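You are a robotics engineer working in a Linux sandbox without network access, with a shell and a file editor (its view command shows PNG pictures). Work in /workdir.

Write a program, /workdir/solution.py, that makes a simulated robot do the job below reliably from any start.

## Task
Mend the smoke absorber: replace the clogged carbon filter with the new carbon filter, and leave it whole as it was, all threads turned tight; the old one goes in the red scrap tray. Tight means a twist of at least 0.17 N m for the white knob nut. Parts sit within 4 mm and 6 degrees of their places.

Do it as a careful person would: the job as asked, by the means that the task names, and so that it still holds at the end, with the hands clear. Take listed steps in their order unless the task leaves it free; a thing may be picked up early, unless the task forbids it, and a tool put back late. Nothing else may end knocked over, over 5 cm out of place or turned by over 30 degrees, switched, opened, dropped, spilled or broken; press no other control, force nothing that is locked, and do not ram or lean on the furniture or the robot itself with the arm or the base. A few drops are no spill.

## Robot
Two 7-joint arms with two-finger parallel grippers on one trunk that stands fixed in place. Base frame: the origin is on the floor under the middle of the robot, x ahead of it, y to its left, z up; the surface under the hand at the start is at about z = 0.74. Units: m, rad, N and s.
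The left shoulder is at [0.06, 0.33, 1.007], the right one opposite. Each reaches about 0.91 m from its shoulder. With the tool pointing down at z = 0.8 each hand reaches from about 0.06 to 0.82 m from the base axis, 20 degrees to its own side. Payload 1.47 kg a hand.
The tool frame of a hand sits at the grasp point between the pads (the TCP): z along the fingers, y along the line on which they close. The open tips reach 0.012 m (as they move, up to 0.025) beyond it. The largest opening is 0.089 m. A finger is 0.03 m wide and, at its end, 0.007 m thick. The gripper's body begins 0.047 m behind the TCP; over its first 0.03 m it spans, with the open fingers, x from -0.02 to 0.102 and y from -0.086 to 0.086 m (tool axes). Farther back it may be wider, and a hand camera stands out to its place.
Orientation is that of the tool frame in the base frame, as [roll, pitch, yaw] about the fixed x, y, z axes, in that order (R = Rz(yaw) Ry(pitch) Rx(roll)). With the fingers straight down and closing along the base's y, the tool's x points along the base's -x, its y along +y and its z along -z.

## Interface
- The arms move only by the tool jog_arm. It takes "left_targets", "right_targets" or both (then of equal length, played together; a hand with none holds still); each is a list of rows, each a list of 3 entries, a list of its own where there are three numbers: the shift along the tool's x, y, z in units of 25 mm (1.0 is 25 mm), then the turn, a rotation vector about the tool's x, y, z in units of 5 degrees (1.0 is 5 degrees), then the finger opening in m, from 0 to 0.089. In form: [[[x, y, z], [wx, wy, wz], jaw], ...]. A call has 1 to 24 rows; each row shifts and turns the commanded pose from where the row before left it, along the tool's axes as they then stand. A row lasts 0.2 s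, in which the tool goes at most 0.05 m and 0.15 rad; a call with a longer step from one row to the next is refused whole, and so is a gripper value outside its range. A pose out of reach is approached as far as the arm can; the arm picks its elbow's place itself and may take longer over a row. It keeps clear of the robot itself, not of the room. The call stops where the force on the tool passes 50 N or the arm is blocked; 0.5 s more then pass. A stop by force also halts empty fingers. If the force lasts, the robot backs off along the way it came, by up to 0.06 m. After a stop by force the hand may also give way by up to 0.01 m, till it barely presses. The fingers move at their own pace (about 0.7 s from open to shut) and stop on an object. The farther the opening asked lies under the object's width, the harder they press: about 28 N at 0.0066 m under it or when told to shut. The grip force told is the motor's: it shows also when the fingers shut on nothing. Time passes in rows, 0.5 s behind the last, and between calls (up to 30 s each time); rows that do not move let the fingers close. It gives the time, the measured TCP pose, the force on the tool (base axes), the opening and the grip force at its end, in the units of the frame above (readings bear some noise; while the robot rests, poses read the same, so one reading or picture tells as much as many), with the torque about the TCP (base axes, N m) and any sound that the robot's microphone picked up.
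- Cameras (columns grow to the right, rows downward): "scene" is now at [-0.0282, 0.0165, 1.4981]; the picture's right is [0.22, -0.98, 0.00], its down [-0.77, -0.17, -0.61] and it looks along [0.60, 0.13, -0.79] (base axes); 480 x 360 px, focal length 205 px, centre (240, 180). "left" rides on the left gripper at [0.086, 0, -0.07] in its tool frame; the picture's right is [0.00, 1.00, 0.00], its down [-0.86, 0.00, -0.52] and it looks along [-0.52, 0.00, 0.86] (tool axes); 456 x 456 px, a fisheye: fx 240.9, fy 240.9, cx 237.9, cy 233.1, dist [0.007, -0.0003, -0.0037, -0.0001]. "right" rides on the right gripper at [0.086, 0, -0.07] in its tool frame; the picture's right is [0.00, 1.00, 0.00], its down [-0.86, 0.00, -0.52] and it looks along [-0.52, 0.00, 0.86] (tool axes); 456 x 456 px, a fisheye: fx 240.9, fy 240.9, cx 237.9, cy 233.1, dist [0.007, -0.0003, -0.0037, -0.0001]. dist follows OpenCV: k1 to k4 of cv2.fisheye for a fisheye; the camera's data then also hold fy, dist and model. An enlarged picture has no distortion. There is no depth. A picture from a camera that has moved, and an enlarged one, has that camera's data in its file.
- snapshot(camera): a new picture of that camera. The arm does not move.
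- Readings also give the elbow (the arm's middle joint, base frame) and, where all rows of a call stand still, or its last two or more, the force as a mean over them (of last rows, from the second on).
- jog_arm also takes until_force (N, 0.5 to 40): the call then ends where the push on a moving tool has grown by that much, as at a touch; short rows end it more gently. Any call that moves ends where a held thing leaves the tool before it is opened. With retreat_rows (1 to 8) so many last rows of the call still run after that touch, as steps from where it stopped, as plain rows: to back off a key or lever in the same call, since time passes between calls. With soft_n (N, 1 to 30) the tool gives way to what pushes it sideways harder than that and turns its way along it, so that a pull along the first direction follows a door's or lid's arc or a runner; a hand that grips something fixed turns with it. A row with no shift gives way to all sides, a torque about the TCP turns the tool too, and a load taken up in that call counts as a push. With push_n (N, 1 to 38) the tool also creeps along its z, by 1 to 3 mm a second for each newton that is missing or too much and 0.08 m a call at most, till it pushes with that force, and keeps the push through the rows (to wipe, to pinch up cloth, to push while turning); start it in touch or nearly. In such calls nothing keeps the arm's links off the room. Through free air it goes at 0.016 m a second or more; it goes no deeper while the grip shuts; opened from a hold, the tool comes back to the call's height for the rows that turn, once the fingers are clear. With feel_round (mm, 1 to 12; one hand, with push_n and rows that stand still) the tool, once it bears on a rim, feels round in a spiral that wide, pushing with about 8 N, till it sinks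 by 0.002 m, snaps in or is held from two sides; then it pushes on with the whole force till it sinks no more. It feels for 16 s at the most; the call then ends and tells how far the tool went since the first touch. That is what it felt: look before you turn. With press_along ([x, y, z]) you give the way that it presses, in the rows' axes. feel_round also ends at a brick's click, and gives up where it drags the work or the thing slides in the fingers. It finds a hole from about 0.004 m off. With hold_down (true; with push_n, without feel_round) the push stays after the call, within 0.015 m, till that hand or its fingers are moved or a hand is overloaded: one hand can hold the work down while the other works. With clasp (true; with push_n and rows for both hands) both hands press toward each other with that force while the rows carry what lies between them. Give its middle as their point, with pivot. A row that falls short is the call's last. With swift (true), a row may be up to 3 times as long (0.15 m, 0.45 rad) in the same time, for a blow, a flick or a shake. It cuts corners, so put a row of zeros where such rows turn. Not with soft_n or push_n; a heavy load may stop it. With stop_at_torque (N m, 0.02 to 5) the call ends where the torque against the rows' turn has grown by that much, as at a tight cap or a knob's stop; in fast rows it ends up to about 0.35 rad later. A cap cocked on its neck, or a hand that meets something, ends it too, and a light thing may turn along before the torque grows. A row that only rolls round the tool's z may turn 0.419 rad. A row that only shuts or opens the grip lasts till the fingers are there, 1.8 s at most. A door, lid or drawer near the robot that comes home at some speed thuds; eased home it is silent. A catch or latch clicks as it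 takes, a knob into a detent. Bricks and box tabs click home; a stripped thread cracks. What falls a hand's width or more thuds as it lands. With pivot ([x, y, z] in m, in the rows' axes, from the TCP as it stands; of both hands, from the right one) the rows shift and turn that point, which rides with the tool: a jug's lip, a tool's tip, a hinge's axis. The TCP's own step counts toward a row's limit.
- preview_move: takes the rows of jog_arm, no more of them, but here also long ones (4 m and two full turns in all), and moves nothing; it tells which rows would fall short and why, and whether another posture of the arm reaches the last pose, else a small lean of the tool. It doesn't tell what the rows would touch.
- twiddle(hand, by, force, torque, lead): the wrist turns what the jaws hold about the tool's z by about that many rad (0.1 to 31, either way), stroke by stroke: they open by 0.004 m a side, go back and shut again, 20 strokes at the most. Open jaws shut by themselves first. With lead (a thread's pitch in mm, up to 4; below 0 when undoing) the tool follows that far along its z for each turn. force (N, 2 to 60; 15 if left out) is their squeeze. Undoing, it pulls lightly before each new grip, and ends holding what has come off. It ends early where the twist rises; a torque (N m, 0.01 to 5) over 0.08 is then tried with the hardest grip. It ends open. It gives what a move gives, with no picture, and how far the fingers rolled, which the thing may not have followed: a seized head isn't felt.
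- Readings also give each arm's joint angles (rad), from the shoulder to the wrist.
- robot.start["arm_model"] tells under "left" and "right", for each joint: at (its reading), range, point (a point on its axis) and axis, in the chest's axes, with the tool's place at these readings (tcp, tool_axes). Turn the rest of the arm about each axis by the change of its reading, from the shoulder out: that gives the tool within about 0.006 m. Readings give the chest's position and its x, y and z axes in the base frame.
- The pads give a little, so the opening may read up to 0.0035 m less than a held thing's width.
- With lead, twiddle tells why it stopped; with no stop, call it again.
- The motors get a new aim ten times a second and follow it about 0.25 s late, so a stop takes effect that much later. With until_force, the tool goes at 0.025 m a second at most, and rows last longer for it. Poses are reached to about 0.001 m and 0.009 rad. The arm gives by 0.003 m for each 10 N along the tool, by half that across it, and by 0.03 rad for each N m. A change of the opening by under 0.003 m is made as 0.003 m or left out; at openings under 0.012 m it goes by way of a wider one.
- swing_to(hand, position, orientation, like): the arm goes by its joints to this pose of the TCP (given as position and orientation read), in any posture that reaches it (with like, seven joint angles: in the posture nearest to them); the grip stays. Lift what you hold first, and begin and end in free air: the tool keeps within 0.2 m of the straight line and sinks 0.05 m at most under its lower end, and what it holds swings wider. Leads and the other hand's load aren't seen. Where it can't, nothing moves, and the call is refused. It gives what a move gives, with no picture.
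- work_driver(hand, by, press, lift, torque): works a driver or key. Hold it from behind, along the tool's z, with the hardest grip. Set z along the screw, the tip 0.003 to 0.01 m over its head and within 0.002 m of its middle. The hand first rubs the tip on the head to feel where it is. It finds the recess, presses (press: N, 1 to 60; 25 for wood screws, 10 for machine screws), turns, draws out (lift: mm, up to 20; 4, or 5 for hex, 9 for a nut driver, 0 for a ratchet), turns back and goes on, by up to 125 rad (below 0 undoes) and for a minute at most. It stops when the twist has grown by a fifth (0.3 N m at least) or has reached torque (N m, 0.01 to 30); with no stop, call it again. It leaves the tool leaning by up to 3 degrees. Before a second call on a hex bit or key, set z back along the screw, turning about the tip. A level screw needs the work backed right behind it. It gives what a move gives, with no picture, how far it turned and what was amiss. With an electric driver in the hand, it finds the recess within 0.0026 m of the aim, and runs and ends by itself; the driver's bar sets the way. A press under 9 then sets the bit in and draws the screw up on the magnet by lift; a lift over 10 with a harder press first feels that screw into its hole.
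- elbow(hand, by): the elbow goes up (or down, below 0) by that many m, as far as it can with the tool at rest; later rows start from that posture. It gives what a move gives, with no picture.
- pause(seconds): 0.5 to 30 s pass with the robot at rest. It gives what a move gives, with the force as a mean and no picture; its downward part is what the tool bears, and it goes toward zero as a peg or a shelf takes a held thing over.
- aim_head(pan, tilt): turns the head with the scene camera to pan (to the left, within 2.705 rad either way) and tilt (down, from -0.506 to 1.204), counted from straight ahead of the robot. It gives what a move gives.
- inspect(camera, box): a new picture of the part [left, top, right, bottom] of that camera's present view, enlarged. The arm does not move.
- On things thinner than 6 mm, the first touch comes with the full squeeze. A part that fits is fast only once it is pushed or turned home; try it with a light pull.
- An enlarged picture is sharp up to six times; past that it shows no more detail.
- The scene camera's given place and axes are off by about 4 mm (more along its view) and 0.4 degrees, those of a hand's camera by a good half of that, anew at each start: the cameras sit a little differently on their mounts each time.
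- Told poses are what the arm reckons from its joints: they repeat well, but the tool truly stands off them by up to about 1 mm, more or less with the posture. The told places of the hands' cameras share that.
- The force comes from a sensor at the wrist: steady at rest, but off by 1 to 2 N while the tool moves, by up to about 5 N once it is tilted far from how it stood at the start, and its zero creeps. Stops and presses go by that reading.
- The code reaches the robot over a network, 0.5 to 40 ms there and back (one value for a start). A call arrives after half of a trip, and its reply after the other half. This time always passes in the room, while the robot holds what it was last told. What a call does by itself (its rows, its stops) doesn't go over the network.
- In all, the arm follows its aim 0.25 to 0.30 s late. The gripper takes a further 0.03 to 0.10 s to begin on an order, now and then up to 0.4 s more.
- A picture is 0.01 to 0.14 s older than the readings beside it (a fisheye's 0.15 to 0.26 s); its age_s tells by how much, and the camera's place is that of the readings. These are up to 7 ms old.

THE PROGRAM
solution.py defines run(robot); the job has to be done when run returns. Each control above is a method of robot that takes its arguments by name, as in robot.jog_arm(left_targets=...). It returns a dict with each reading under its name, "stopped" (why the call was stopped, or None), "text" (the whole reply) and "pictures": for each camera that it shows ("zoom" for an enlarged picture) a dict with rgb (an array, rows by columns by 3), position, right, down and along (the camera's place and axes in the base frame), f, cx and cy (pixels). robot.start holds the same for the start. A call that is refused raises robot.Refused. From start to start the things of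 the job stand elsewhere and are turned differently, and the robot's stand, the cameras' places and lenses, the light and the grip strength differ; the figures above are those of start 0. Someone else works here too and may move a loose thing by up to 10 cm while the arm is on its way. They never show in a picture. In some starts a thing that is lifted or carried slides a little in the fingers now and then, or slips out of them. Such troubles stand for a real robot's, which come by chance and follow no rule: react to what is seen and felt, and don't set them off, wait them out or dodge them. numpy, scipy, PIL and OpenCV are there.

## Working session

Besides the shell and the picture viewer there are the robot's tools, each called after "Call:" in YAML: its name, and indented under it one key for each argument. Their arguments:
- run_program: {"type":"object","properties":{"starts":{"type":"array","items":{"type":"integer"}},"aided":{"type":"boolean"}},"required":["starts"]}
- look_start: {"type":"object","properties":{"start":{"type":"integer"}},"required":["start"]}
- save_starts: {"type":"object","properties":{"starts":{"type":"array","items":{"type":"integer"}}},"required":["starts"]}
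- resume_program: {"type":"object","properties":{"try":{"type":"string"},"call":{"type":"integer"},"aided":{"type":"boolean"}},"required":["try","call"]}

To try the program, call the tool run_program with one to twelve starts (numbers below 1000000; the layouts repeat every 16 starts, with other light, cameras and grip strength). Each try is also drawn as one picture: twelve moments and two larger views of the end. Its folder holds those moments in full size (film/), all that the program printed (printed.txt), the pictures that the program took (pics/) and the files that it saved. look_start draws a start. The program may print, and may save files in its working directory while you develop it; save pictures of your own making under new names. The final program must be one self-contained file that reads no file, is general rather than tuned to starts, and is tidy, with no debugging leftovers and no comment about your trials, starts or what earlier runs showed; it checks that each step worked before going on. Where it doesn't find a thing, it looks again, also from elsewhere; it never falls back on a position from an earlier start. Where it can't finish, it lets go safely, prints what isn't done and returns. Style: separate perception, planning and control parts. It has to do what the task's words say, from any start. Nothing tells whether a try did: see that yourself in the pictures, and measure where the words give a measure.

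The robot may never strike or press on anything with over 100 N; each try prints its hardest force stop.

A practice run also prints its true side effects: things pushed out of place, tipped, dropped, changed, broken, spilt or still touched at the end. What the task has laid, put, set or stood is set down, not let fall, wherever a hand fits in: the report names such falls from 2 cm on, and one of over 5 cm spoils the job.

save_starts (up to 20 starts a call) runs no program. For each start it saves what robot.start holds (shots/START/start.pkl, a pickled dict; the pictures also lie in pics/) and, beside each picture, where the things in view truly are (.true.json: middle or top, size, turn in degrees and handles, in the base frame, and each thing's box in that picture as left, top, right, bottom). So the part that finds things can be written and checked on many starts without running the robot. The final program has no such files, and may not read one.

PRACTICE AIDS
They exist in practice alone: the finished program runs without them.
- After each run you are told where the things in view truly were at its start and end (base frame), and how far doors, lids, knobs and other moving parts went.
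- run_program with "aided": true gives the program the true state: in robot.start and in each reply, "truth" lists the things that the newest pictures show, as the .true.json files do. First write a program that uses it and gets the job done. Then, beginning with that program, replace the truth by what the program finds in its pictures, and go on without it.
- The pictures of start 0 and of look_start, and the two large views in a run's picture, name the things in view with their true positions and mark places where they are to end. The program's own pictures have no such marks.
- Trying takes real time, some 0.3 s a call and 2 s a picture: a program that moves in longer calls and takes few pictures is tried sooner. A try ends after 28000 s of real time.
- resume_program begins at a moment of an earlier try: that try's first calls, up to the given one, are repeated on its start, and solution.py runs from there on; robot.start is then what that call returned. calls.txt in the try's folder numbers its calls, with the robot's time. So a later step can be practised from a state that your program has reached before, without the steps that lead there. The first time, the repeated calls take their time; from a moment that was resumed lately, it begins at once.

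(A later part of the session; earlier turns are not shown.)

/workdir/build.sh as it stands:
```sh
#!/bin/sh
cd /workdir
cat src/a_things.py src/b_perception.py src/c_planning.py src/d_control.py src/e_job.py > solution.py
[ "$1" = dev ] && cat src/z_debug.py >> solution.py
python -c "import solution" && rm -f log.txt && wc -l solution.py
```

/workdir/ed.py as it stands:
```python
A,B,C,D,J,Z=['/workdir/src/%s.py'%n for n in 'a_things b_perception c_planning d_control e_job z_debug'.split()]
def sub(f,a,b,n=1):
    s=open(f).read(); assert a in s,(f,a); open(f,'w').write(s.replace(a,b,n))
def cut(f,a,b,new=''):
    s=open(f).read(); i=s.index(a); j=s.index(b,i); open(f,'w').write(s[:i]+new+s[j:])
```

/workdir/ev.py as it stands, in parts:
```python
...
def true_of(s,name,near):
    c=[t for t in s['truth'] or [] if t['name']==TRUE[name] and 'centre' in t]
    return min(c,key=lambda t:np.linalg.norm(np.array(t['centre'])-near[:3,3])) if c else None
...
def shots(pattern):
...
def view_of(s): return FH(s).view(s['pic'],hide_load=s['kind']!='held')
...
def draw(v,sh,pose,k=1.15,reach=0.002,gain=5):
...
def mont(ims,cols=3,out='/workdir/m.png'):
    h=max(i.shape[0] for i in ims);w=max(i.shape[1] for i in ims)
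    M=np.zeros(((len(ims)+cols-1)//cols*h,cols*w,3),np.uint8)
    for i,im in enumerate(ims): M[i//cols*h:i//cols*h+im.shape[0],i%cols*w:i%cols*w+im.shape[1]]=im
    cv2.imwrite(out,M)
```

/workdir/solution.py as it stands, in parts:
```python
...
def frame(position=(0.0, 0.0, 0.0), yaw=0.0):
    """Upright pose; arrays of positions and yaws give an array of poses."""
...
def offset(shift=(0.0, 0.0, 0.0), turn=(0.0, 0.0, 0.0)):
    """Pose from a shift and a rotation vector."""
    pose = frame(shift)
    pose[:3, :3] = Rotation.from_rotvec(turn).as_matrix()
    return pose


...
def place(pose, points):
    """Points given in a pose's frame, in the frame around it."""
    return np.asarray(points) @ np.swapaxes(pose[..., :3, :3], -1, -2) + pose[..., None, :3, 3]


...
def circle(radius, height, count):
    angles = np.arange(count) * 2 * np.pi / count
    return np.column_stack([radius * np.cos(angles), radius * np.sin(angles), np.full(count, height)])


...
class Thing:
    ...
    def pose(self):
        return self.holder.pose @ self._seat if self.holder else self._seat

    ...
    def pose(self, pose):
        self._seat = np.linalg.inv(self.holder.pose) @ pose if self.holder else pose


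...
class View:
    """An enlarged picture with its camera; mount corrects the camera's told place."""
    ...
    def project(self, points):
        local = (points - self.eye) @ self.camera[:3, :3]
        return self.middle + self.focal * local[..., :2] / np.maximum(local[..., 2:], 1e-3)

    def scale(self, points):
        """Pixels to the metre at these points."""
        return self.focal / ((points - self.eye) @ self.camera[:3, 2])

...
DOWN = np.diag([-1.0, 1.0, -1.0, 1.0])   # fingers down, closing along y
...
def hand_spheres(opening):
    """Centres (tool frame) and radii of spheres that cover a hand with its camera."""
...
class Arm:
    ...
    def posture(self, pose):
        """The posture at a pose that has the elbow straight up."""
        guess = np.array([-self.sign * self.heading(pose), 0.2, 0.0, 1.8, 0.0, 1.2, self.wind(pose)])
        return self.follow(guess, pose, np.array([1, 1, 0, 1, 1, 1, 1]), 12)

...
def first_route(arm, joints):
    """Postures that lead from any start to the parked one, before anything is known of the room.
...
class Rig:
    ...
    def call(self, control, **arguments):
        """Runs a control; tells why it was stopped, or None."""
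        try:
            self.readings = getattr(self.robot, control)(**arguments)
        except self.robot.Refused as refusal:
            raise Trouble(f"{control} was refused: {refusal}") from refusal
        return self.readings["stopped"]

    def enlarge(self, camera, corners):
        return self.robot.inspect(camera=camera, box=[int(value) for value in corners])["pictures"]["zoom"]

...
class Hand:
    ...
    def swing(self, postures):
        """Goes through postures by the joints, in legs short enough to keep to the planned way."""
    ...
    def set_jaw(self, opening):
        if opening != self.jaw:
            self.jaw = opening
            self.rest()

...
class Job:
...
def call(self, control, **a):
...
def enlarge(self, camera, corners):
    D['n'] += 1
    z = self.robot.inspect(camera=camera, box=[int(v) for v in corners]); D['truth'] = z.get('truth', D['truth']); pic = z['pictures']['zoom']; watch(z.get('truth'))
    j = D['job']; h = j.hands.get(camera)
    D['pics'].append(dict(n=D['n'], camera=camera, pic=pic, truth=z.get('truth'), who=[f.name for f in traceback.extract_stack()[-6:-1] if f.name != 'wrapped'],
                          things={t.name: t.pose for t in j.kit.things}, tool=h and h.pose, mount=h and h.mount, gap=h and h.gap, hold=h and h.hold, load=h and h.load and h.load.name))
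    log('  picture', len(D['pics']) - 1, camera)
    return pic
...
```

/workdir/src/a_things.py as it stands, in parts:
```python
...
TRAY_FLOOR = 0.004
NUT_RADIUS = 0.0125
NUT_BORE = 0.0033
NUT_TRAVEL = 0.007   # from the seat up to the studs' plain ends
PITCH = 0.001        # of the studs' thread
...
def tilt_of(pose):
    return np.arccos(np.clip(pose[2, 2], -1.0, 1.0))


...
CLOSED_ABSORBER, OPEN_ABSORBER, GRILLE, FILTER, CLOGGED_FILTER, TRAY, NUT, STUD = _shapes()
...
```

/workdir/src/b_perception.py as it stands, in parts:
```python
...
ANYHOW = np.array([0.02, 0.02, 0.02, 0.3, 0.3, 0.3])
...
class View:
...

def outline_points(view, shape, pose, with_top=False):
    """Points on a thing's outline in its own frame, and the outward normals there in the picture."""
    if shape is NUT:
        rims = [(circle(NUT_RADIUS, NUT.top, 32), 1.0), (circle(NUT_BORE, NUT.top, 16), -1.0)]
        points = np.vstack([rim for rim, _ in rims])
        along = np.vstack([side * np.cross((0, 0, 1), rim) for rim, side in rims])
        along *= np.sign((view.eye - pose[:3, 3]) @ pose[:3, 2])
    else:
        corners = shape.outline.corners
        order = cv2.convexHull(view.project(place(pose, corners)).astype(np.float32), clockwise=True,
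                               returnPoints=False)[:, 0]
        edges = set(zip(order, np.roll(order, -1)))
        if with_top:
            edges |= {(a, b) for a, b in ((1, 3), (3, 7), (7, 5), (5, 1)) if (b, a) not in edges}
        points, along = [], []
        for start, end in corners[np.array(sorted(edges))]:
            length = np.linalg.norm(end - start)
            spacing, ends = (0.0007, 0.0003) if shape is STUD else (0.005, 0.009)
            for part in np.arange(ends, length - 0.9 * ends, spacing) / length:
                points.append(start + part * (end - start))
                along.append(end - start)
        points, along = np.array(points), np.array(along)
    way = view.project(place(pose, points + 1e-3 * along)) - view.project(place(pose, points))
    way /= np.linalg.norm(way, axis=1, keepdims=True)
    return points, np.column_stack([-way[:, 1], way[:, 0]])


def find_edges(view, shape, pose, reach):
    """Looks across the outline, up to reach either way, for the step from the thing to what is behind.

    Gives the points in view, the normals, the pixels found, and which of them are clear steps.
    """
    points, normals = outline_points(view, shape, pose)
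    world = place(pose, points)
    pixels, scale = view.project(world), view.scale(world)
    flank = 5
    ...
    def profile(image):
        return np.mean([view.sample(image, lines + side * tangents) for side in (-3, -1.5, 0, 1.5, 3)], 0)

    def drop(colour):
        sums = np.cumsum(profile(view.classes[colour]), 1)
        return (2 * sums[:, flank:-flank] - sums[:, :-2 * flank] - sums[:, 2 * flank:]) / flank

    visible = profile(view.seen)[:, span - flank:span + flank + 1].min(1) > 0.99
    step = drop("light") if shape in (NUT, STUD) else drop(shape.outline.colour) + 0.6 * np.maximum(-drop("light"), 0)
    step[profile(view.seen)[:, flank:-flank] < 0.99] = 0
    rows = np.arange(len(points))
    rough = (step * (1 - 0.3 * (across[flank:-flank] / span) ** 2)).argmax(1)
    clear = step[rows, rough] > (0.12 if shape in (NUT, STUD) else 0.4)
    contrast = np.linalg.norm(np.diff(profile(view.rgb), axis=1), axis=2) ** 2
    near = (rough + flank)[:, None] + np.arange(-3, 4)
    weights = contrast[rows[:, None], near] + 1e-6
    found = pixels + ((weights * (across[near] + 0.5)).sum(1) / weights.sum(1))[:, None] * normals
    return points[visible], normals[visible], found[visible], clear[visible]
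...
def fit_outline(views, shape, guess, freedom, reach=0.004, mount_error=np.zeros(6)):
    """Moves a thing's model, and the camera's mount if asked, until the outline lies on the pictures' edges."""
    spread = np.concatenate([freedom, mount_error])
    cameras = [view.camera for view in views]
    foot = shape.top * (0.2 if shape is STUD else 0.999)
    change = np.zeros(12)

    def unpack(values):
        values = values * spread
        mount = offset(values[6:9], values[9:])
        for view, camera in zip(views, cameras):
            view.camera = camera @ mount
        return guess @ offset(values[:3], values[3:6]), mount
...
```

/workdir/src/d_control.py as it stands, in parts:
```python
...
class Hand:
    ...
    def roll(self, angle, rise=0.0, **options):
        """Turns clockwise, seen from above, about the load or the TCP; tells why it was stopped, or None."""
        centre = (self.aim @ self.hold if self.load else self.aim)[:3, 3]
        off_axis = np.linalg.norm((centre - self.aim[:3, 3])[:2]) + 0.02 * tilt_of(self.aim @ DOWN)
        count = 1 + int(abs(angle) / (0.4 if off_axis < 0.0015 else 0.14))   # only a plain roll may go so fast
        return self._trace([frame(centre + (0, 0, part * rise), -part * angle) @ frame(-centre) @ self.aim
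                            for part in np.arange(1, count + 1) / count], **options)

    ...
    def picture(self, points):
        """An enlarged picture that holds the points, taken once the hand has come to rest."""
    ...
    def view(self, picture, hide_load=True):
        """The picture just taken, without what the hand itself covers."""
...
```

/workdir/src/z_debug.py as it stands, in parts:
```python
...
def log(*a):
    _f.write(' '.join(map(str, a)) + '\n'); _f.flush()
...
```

View /workdir/m.png

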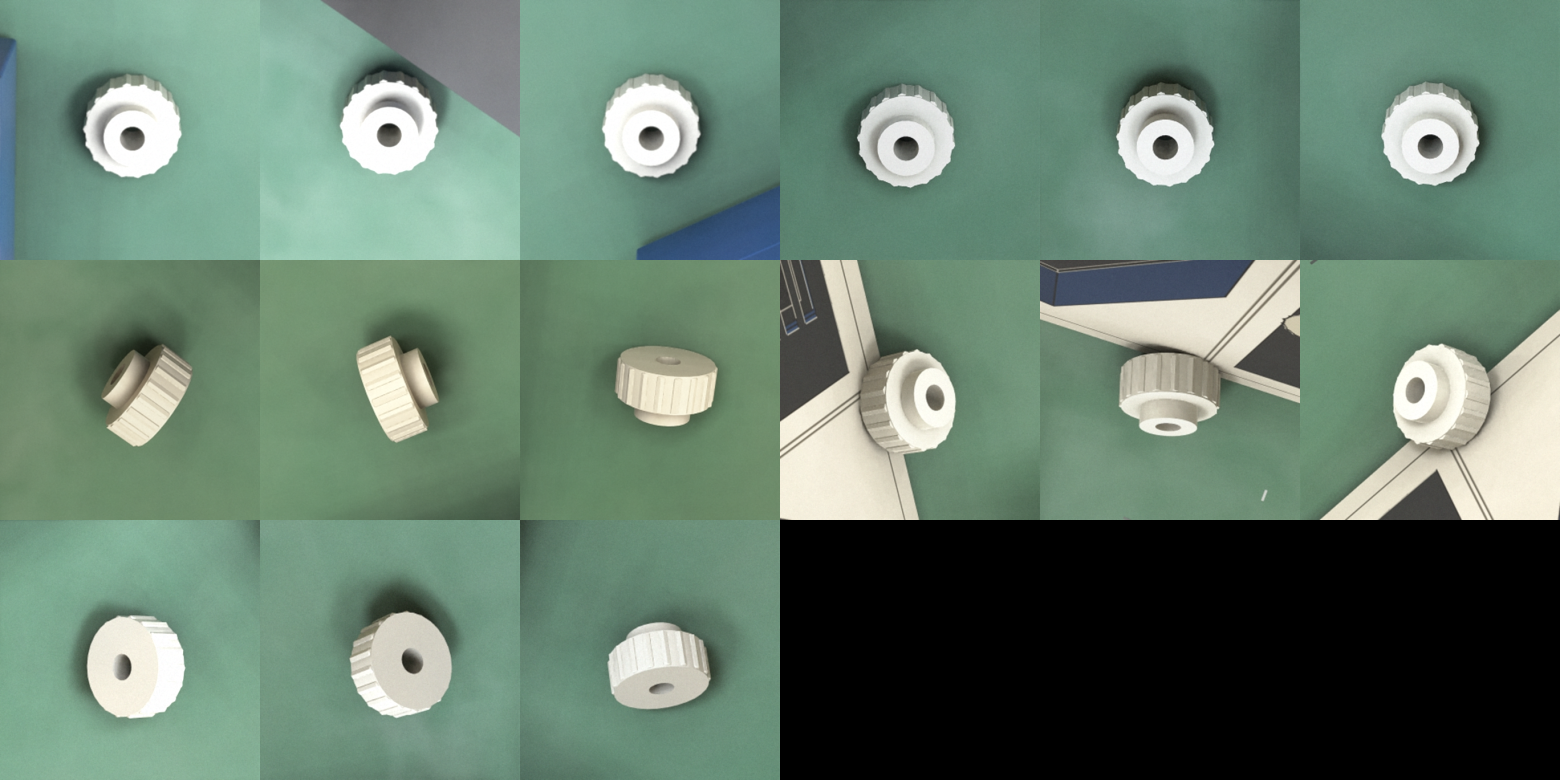

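```bash
cd /workdir && python - <<'E'
import pickle,numpy as np,cv2,glob
s=pickle.load(open('shots/0/start.pkl','rb'))
print(np.array(s['arm_model']['left']['range']).T)
print(np.array(s['arm_model']['right']['range']).T)
E
cat > src/x_exp.py <<'E'

def _run(robot):
    job = Job(robot)
    for hand in job.hands.values(): hand.swing(first_route(hand.arm, hand.joints))
    h = job.hands['right']; h.set_jaw(0.025); rig = h.rig
    ims = []
    for lean, yaw in ((0.0, np.pi / 2), (0.8, np.pi / 2), (-0.5, np.pi/2)):
        p = frame((0.45, -0.1, 1.1), yaw) @ DOWN @ offset(turn=(0, lean, 0))
        h.swing([h.arm.posture(p)])
        rig.call('aim_head', pan=-0.2, tilt=0.6); rig.call('pause', seconds=0.5)
        whole = View(robot.snapshot(camera='scene')['pictures']['scene'])
        c = whole.project(h.pose[:3, 3]); r = 30 if lean == 0 else 75
        c = c + (0, -10 if lean == 0 else -30)
        z = rig.enlarge('scene', [c[0] - r, c[1] - r, c[0] + r, c[1] + r]); v = View(z); im = z['rgb'][..., ::-1].copy()
        for x in (-0.015, 0.015):
            for y in (-0.0125, 0.0125):
                for zz in (0.025, 0):
                    cv2.circle(im, tuple(v.project(place(h.pose, [[x, y, zz]]))[0].round().astype(int)), 2, (0, 0, 255), -1)
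        if lean:
            for q, rad in zip(*hand_spheres(0.025)):
                w = place(h.pose, [q]); cv2.circle(im, tuple(v.project(w)[0].round().astype(int)), int(rad * v.scale(w)[0]), (0, 255, 255), 1)
        ims.append(cv2.resize(im, (520, 520)))
    cv2.imwrite('fing.png', np.hstack(ims))
E
./build.sh dev && cat src/x_exp.py >> solution.py
```

```text
[[-3.05433 -2.02458 -3.05433 -0.05236 -3.05433 -1.65806 -3.05433]
 [ 3.05433  2.05949  3.05433  3.15905  3.05433  3.10669  3.05433]]
[[-3.05433 -2.02458 -3.05433 -0.05236 -3.05433 -1.65806 -3.05433]
 [ 3.05433  2.05949  3.05433  3.15905  3.05433  3.10669  3.05433]]
1910 solution.py
```

Call:
run_program:
  starts: [8]

```text
start 8: the program ran to its end; ended at 25 s after 22 calls; force stops 0; side effects: none; picture: runs/015_start8/film.png
truly, at the start (base frame, m): smoke absorber middle [0.702, -0.13, 0.783], turned -68.0 degrees; new carbon filter middle [0.579, 0.229, 0.754], turned -83.0 degrees; absorber grille middle [0.702, -0.13, 0.822], turned -68.0 degrees; white knob nut middle [0.675, -0.06, 0.822], turned -68.0 degrees; white knob nut middle [0.73, -0.199, 0.822], turned -68.0 degrees; clogged carbon filter middle [0.702, -0.13, 0.792], turned -68.0 degrees; red scrap tray top [0.781, 0.124, 0.744], turned -150.0 degrees
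truly, at the end (base frame, m): smoke absorber middle [0.702, -0.13, 0.783], turned -68.0 degrees; new carbon filter middle [0.579, 0.229, 0.754], turned -83.0 degrees; absorber grille middle [0.702, -0.13, 0.822], turned -68.0 degrees; white knob nut middle [0.675, -0.06, 0.822], turned -68.0 degrees; white knob nut middle [0.73, -0.199, 0.822], turned -68.0 degrees; clogged carbon filter middle [0.702, -0.13, 0.792], turned -68.0 degrees; red scrap tray top [0.781, 0.124, 0.744], turned -150.0 degrees
```

View /workdir/runs/015_start8/fing.png

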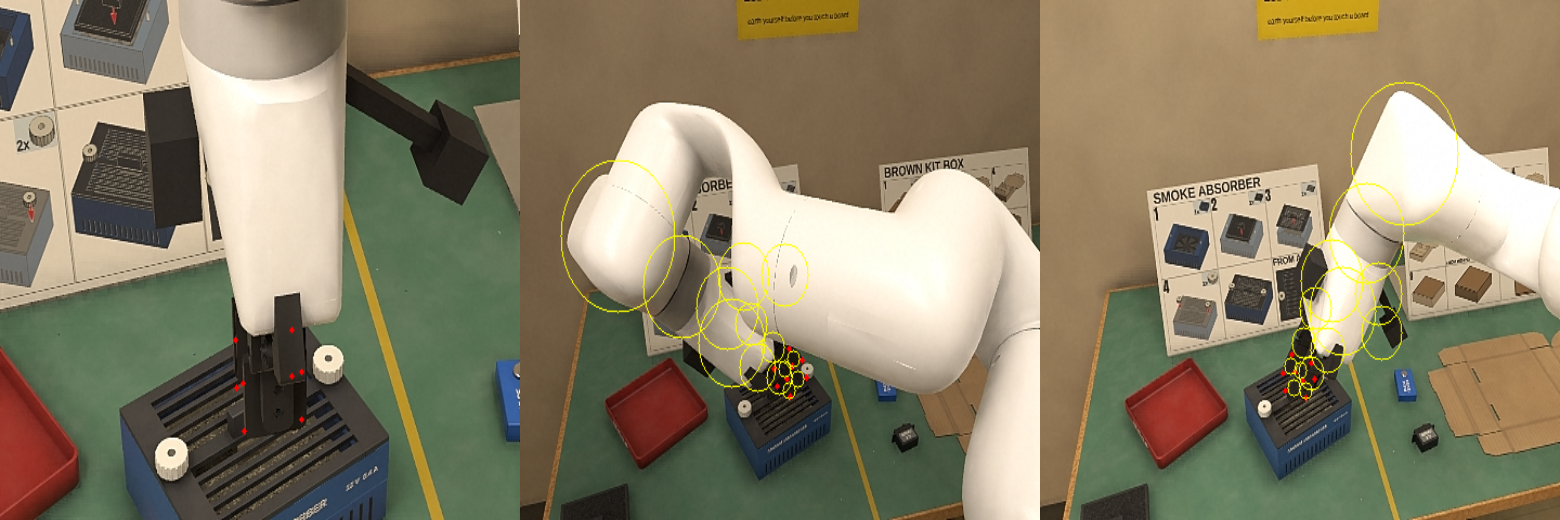

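```bash
cd /workdir && python - <<'E'
from ed import *
sub(A,'NUT_RADIUS = 0.0125\nNUT_BORE = 0.0033\n','NUT_RADIUS = 0.0125  # a nut is a ribbed knob on a narrower hub\nNUT_HUB, HUB_HEIGHT = 0.0070, 0.005\nNUT_BORE = 0.0033\n')
cut(B,'def outline_points(','def find_edges(','''def nut_rims(eye):
    """Points on those rims of a nut that show from eye, and the way along them; all in the nut's frame."""
    rims = ((NUT_RADIUS, NUT.top, 32), (NUT_BORE, NUT.top, 16), (NUT_RADIUS + 0.0003, HUB_HEIGHT, 32),
            (NUT_HUB, 0.0, 20), (NUT_BORE, 0.0, 16))
    points = np.vstack([circle(*rim) for rim in rims])
    rays = points + np.geomspace(0.002, 0.016, 7)[:, None, None] * eye / np.linalg.norm(eye)
    radii, heights = np.linalg.norm(rays[..., :2], axis=-1), rays[..., 2]
    within = (radii < np.where(heights < HUB_HEIGHT, NUT_HUB, NUT_RADIUS)) & (heights > 0) & (heights < NUT.top)
    points = points[~within.any(0)]
    return points, np.cross((0, 0, 1), points)


def outline_points(view, shape, pose, with_top=False):
    """Points on a thing's outline in its own frame, and the outward normals there in the picture."""
    if shape is NUT:
        points, along = nut_rims((view.eye - pose[:3, 3]) @ pose[:3, :3])
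    else:
        corners = shape.outline.corners
        order = cv2.convexHull(view.project(place(pose, corners)).astype(np.float32), clockwise=True,
                               returnPoints=False)[:, 0]
        edges = set(zip(order, np.roll(order, -1)))
        if with_top:
            edges |= {(a, b) for a, b in ((1, 3), (3, 7), (7, 5), (5, 1)) if (b, a) not in edges}
        points, along = [], []
        for start, end in corners[np.array(sorted(edges))]:
            length = np.linalg.norm(end - start)
            spacing, ends = (0.0007, 0.0003) if shape is STUD else (0.005, 0.009)
            for part in np.arange(ends, length - 0.9 * ends, spacing) / length:
                points.append(start + part * (end - start))
                along.append(end - start)
        points, along = np.array(points), np.array(along)
    way = view.project(place(pose, points + 1e-3 * along)) - view.project(place(pose, points))
    way /= np.linalg.norm(way, axis=1, keepdims=True) + 1e-12
    return points, np.column_stack([-way[:, 1], way[:, 0]])


''')
sub(B,'''    step = drop("light") if shape in (NUT, STUD) else drop(shape.outline.colour) + 0.6 * np.maximum(-drop("light"), 0)
''','''    if shape in (NUT, STUD):
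        step = abs(drop("light")) if shape is NUT else drop("light")
    else:
        step = drop(shape.outline.colour) + 0.6 * np.maximum(-drop("light"), 0)
''')
sub(B,'foot = shape.top * (0.2 if shape is STUD else 0.999)','foot = shape.top * {NUT: -1.0, STUD: 0.2}.get(shape, 0.999)')
E
cat > t6.py <<'E'
from ev import *
import ev
ims=[]
rng=np.random.default_rng(1)
def attitudes():
    return [frame(yaw=yaw)@offset(turn=(0,tilt,0)) for tilt,count in ((0,1),(0.8,8),(1.57,12),(2.3,8),(np.pi,1)) for yaw in np.arange(count)*2*np.pi/count]
for r in ['014_start0','014_start3','014_start8','014_start12','014_start15']:
    P=pickle.load(open(f'runs/{r}/shots.pkl','rb')); L=open(f'runs/{r}/log.txt').read()
    S=[P[int(m[1])] for m in re.finditer(r'picture (\d+) \w+\nXSHOT close',L)][:3]
    for s in S: s['kind']='x'
    V=[view_of(s) for s in S]; t=true_of(S[0],'first nut',S[0]['things']['first nut'])
    for k in range(3):
        t0=time.time()
        c=np.array(t['centre'])+rng.normal(0,0.0015,3)*(k>0)
        fits=[fit_outline(V,NUT,frame(c)@a@frame((0,0,-0.0085)),ANYHOW,0.004) for a in attitudes()]
        fits.sort(key=lambda f:-f.support*f.count); f=fits[0]
        others=[g for g in fits if g.pose[:3,2]@f.pose[:3,2]<0.9]
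        print(r,t['tilt'],'got %.0f'%np.degrees(tilt_of(f.pose)),(place(f.pose,[[0,0,.0075]])[0]-t['centre'])*1e3,'sup %.2f n %d'%(f.support,f.count),'same',len(fits)-len(others),'other %.2f %d'%(others[0].support,others[0].count),'%.1fs'%(time.time()-t0))
    ims+=[cv2.resize(draw(v,NUT,f.pose,k=1,reach=.001,gain=1)[90:370,90:370],(260,260)) for v in V]
mont(ims,6)
E
python t6.py
```

```text
014_start0 180 got 178 [-0.42  0.23 -0.69] sup 0.75 n 191 same 1 other 0.65 128 0.7s
014_start0 180 got 178 [-0.42  0.22 -0.69] sup 0.75 n 190 same 1 other 0.63 126 0.7s
014_start0 180 got 178 [-0.42  0.22 -0.7 ] sup 0.75 n 190 same 1 other 0.65 129 0.7s
014_start3 180 got 179 [-0.65  0.05 -0.01] sup 0.78 n 198 same 1 other 0.67 133 0.7s
014_start3 180 got 179 [-0.67  0.02 -0.02] sup 0.78 n 198 same 1 other 0.67 133 0.7s
014_start3 180 got 179 [-0.68  0.05  0.01] sup 0.76 n 193 same 1 other 0.67 133 0.7s
014_start8 90 got 90 [-0.24  0.44 -1.07] sup 0.72 n 169 same 2 other 0.30 72 0.7s
014_start8 90 got 89 [-0.32  0.41 -0.93] sup 0.69 n 163 same 2 other 0.31 73 0.7s
014_start8 90 got 85 [-0.85  0.17 -1.25] sup 0.66 n 156 same 2 other 0.45 105 0.6s
014_start12 129 got 129 [-1.21  0.29 -0.26] sup 0.79 n 196 same 2 other 0.45 95 0.7s
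014_start12 129 got 129 [-1.19  0.23 -0.41] sup 0.81 n 202 same 1 other 0.37 88 0.7s
014_start12 129 got 129 [-1.2   0.31 -0.24] sup 0.77 n 191 same 1 other 0.42 88 0.7s
014_start15 45 got 45 [-0.34 -0.59 -0.88] sup 0.78 n 162 same 1 other 0.45 91 0.7s
014_start15 45 got 45 [-0.34 -0.59 -0.88] sup 0.78 n 163 same 1 other 0.41 104 0.7s
014_start15 45 got 45 [-0.34 -0.59 -0.88] sup 0.78 n 162 same 1 other 0.46 94 0.7s
```

View /workdir/m.png

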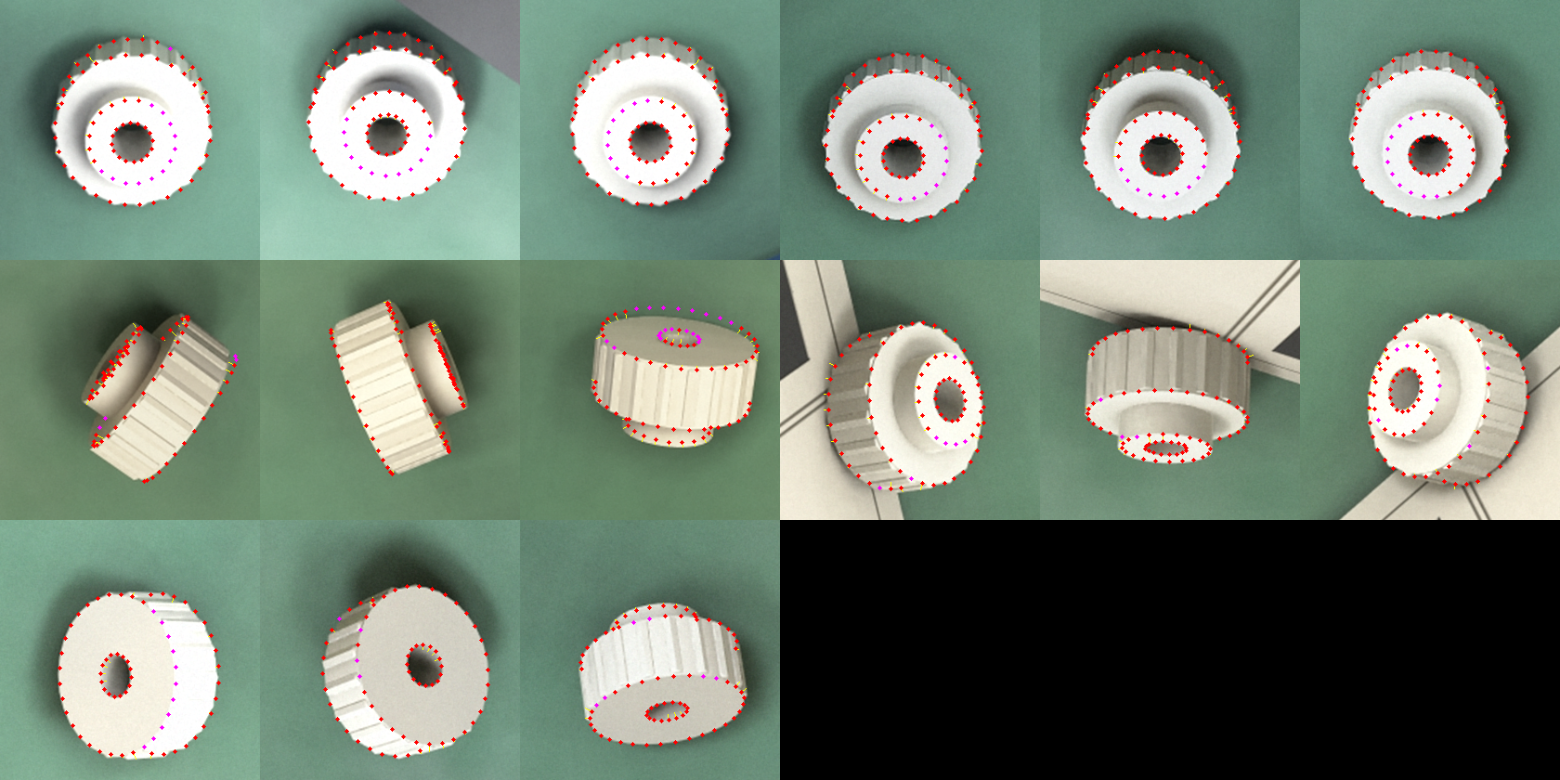

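```bash
cd /workdir; ls; ls src; wc -l src/*.py; cat build.sh; cat src/a_things.py
```

```text
build.sh
dbg.py
ed.py
ev.py
held.py
kin.py
lg.sh
lv.sh
m.png
m_left.png
m_right.png
m_scene.png
mont.py
pics
reach.py
rect.py
runs
shots
showshots.py
solution.py
src
src_v1
ss.py
start0
summ.py
t1.py
t2.py
t3.py
t4.py
t5.py
t6.py
t_hand.py
t_nut.py
t_plan.py
t_scene.py
t_scene2.py
v.png
v2.png
xlib.py
a_things.py
b_perception.py
c_planning.py
d_control.py
e_job.py
x_exp.py
z_debug.py
  185 src/a_things.py
  394 src/b_perception.py
  452 src/c_planning.py
  238 src/d_control.py
  541 src/e_job.py
   23 src/x_exp.py
  113 src/z_debug.py
 1946 total
#!/bin/sh
cd /workdir
cat src/a_things.py src/b_perception.py src/c_planning.py src/d_control.py src/e_job.py > solution.py
[ "$1" = dev ] && cat src/z_debug.py >> solution.py
python -c "import solution" && rm -f log.txt && wc -l solution.py
"""Mends the smoke absorber: swaps its clogged carbon filter for the new one.

Parts: the things of the job, perception, planning, control, and the job itself.
Poses are 4 x 4 matrices in the base frame; units are m, rad, N and s.
"""
from collections import Counter
from contextlib import suppress
from dataclasses import dataclass
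from itertools import product

import cv2
import numpy as np
from scipy.spatial import ConvexHull
from scipy.spatial.transform import Rotation

# ======================================================================================
# Geometry and the things of the job
# ======================================================================================

BENCH = 0.74         # height of the bench top
BODY_TOP = 0.070     # heights over the absorber's foot
FILTER_SEAT = 0.038
NUT_SEAT = 0.0745
STUD_TOP = 0.085
STUD_X = 0.075       # the studs stand this far either side of the absorber's middle
TRAY_FLOOR = 0.004
NUT_RADIUS = 0.0125  # a nut is a ribbed knob on a narrower hub
NUT_HUB, HUB_HEIGHT = 0.0070, 0.005
NUT_BORE = 0.0033
NUT_TRAVEL = 0.007   # from the seat up to the studs' plain ends
PITCH = 0.001        # of the studs' thread


def frame(position=(0.0, 0.0, 0.0), yaw=0.0):
    """Upright pose; arrays of positions and yaws give an array of poses."""
    position, yaw = np.asarray(position, float), np.asarray(yaw, float)
    pose = np.tile(np.eye(4), np.broadcast_shapes(position.shape[:-1], yaw.shape) + (1, 1))
    pose[..., 0, 0] = pose[..., 1, 1] = np.cos(yaw)
    pose[..., 1, 0], pose[..., 0, 1] = np.sin(yaw), -np.sin(yaw)
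    pose[..., :3, 3] = position
    return pose


def offset(shift=(0.0, 0.0, 0.0), turn=(0.0, 0.0, 0.0)):
    """Pose from a shift and a rotation vector."""
    pose = frame(shift)
    pose[:3, :3] = Rotation.from_rotvec(turn).as_matrix()
    return pose


def raised(pose, height):
    return frame((0.0, 0.0, height)) @ pose


def place(pose, points):
    """Points given in a pose's frame, in the frame around it."""
    return np.asarray(points) @ np.swapaxes(pose[..., :3, :3], -1, -2) + pose[..., None, :3, 3]


def yaw_of(pose):
    return np.arctan2(pose[..., 1, 0], pose[..., 0, 0])


def tilt_of(pose):
    return np.arccos(np.clip(pose[2, 2], -1.0, 1.0))


def turn_of(pose):
    return Rotation.from_matrix(pose[:3, :3]).as_rotvec()


def wrap(angle, period=2 * np.pi):
    return (angle + period / 2) % period - period / 2


def apart(a, b):
    """Distance of two poses, seen from above."""
    return np.linalg.norm(a[..., :2, 3] - b[..., :2, 3], axis=-1)


def circle(radius, height, count):
    angles = np.arange(count) * 2 * np.pi / count
    return np.column_stack([radius * np.cos(angles), radius * np.sin(angles), np.full(count, height)])


class Solid:
    """A convex body with the colour class that it shows (None: any)."""

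    def __init__(self, corners, colour=None):
        self.corners = np.asarray(corners, float)
        self.planes = np.unique(ConvexHull(self.corners).equations.round(6), axis=0)
        self.colour = colour

    def distance(self, points):
        return (points @ self.planes[:, :3].T + self.planes[:, 3]).max(-1)


def box(length, width, bottom, top, colour=None):
    return Solid(list(product((-length / 2, length / 2), (-width / 2, width / 2), (bottom, top))), colour)


@dataclass(eq=False)
class Shape:
    """A thing's model: origin in the middle of its foot, x along its handle."""
    layers: list             # solids as they cover one another in a picture
    outline: Solid           # the solid whose edges are measured
    symmetry: float          # turning by this angle leaves the outline as it was
    height: float            # with handles, studs and nuts
    shoulder: float = 0.0    # the fingertips stop just over this height
    grip: float = 0.0        # width between the fingers

    @property
    def top(self):
        return self.outline.corners[:, 2].max()

    @property
    def radius(self):
        return np.linalg.norm(self.outline.corners[:, :2], axis=1).max()


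def _shapes():
    body = box(0.174, 0.142, 0.0, BODY_TOP, "blue")
    plate = box(0.174, 0.142, 0.0, NUT_SEAT - BODY_TOP, "grey")
    fresh, filter_frame, clogged = (box(0.119, 0.119, 0.0, 0.012, colour) for colour in ("dark", "grey", "tan"))
    tray = box(0.163, 0.163, 0.0, 0.028, "red")
    knob = Solid(np.vstack([circle(NUT_RADIUS, z, 16) for z in (0.0, 0.015)]), "white")
    pin = Solid(np.vstack([circle(radius, z, 24) for radius, z in ((0.003, 0), (0.003, 0.009), (0.0021, 0.0105))]))
    closed = [body, box(0.174, 0.142, BODY_TOP, NUT_SEAT, "grey"), box(0.126, 0.122, 0.074, NUT_SEAT)]
    return (Shape(closed, box(0.174, 0.142, 0.0, NUT_SEAT, "casing"), np.pi, 0.094, NUT_SEAT, 0.010),
            Shape([body, box(0.128, 0.128, 0.069, BODY_TOP)], body, np.pi, STUD_TOP),
            Shape([plate, box(0.126, 0.122, 0.004, 0.0045)], plate, np.pi, 0.024, 0.0045, 0.010),
            Shape([fresh], filter_frame, np.pi / 2, 0.029, 0.012, 0.010),
            Shape([clogged], clogged, np.pi / 2, 0.029, 0.012, 0.010),
            Shape([tray, box(0.110, 0.110, 0.027, 0.028)], tray, np.pi / 2, 0.034),
            Shape([knob], knob, 0.0, 0.015, 0.0, 0.0245),
            Shape([pin], pin, 0.0, STUD_TOP - NUT_SEAT))


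CLOSED_ABSORBER, OPEN_ABSORBER, GRILLE, FILTER, CLOGGED_FILTER, TRAY, NUT, STUD = _shapes()


class Thing:
    """A thing with its pose, which follows that of its holder."""

    def __init__(self, name, shape, pose, holder=None):
        self.name, self.shape = name, shape
        self.holder = holder   # what it sits in or on, if not the bench
        self.pose = pose
        self.lost = False      # it has to be looked for
        self.fallen = False    # it may lie aslant, and on anything

    @property
    def pose(self):
        return self.holder.pose @ self._seat if self.holder else self._seat

    @pose.setter
    def pose(self, pose):
        self._seat = np.linalg.inv(self.holder.pose) @ pose if self.holder else pose


class Kit:
    """The things of the job."""

    def __init__(self):
        self.absorber = Thing("smoke absorber", CLOSED_ABSORBER, frame())
        self.tray = Thing("scrap tray", TRAY, frame())
        self.new_filter = Thing("new filter", FILTER, frame())
        self.old_filter = Thing("clogged filter", CLOGGED_FILTER, frame((0, 0, FILTER_SEAT)), self.absorber)
        self.grille = Thing("grille", GRILLE, frame((0, 0, BODY_TOP)), self.absorber)
        self.nuts = [Thing(name, NUT, frame((x, 0, NUT_SEAT)), self.absorber)
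                     for name, x in (("first nut", -STUD_X), ("second nut", STUD_X))]
        self.things = [self.absorber, self.tray, self.new_filter, self.old_filter, self.grille, *self.nuts]

    @property
    def loose(self):
        return [thing for thing in self.things if thing.holder is None]

    def stud(self, nut, rise=0.0):
        """The pose of a nut on its stud, this far over its seat."""
        return self.absorber.pose @ frame((STUD_X if self.nuts.index(nut) else -STUD_X, 0, NUT_SEAT + rise))

    def put(self, thing, pose, holder=None):
        thing.holder, thing.fallen = holder, False
        thing.pose = pose
        self.absorber.shape = CLOSED_ABSORBER if self.grille.holder else OPEN_ABSORBER
```

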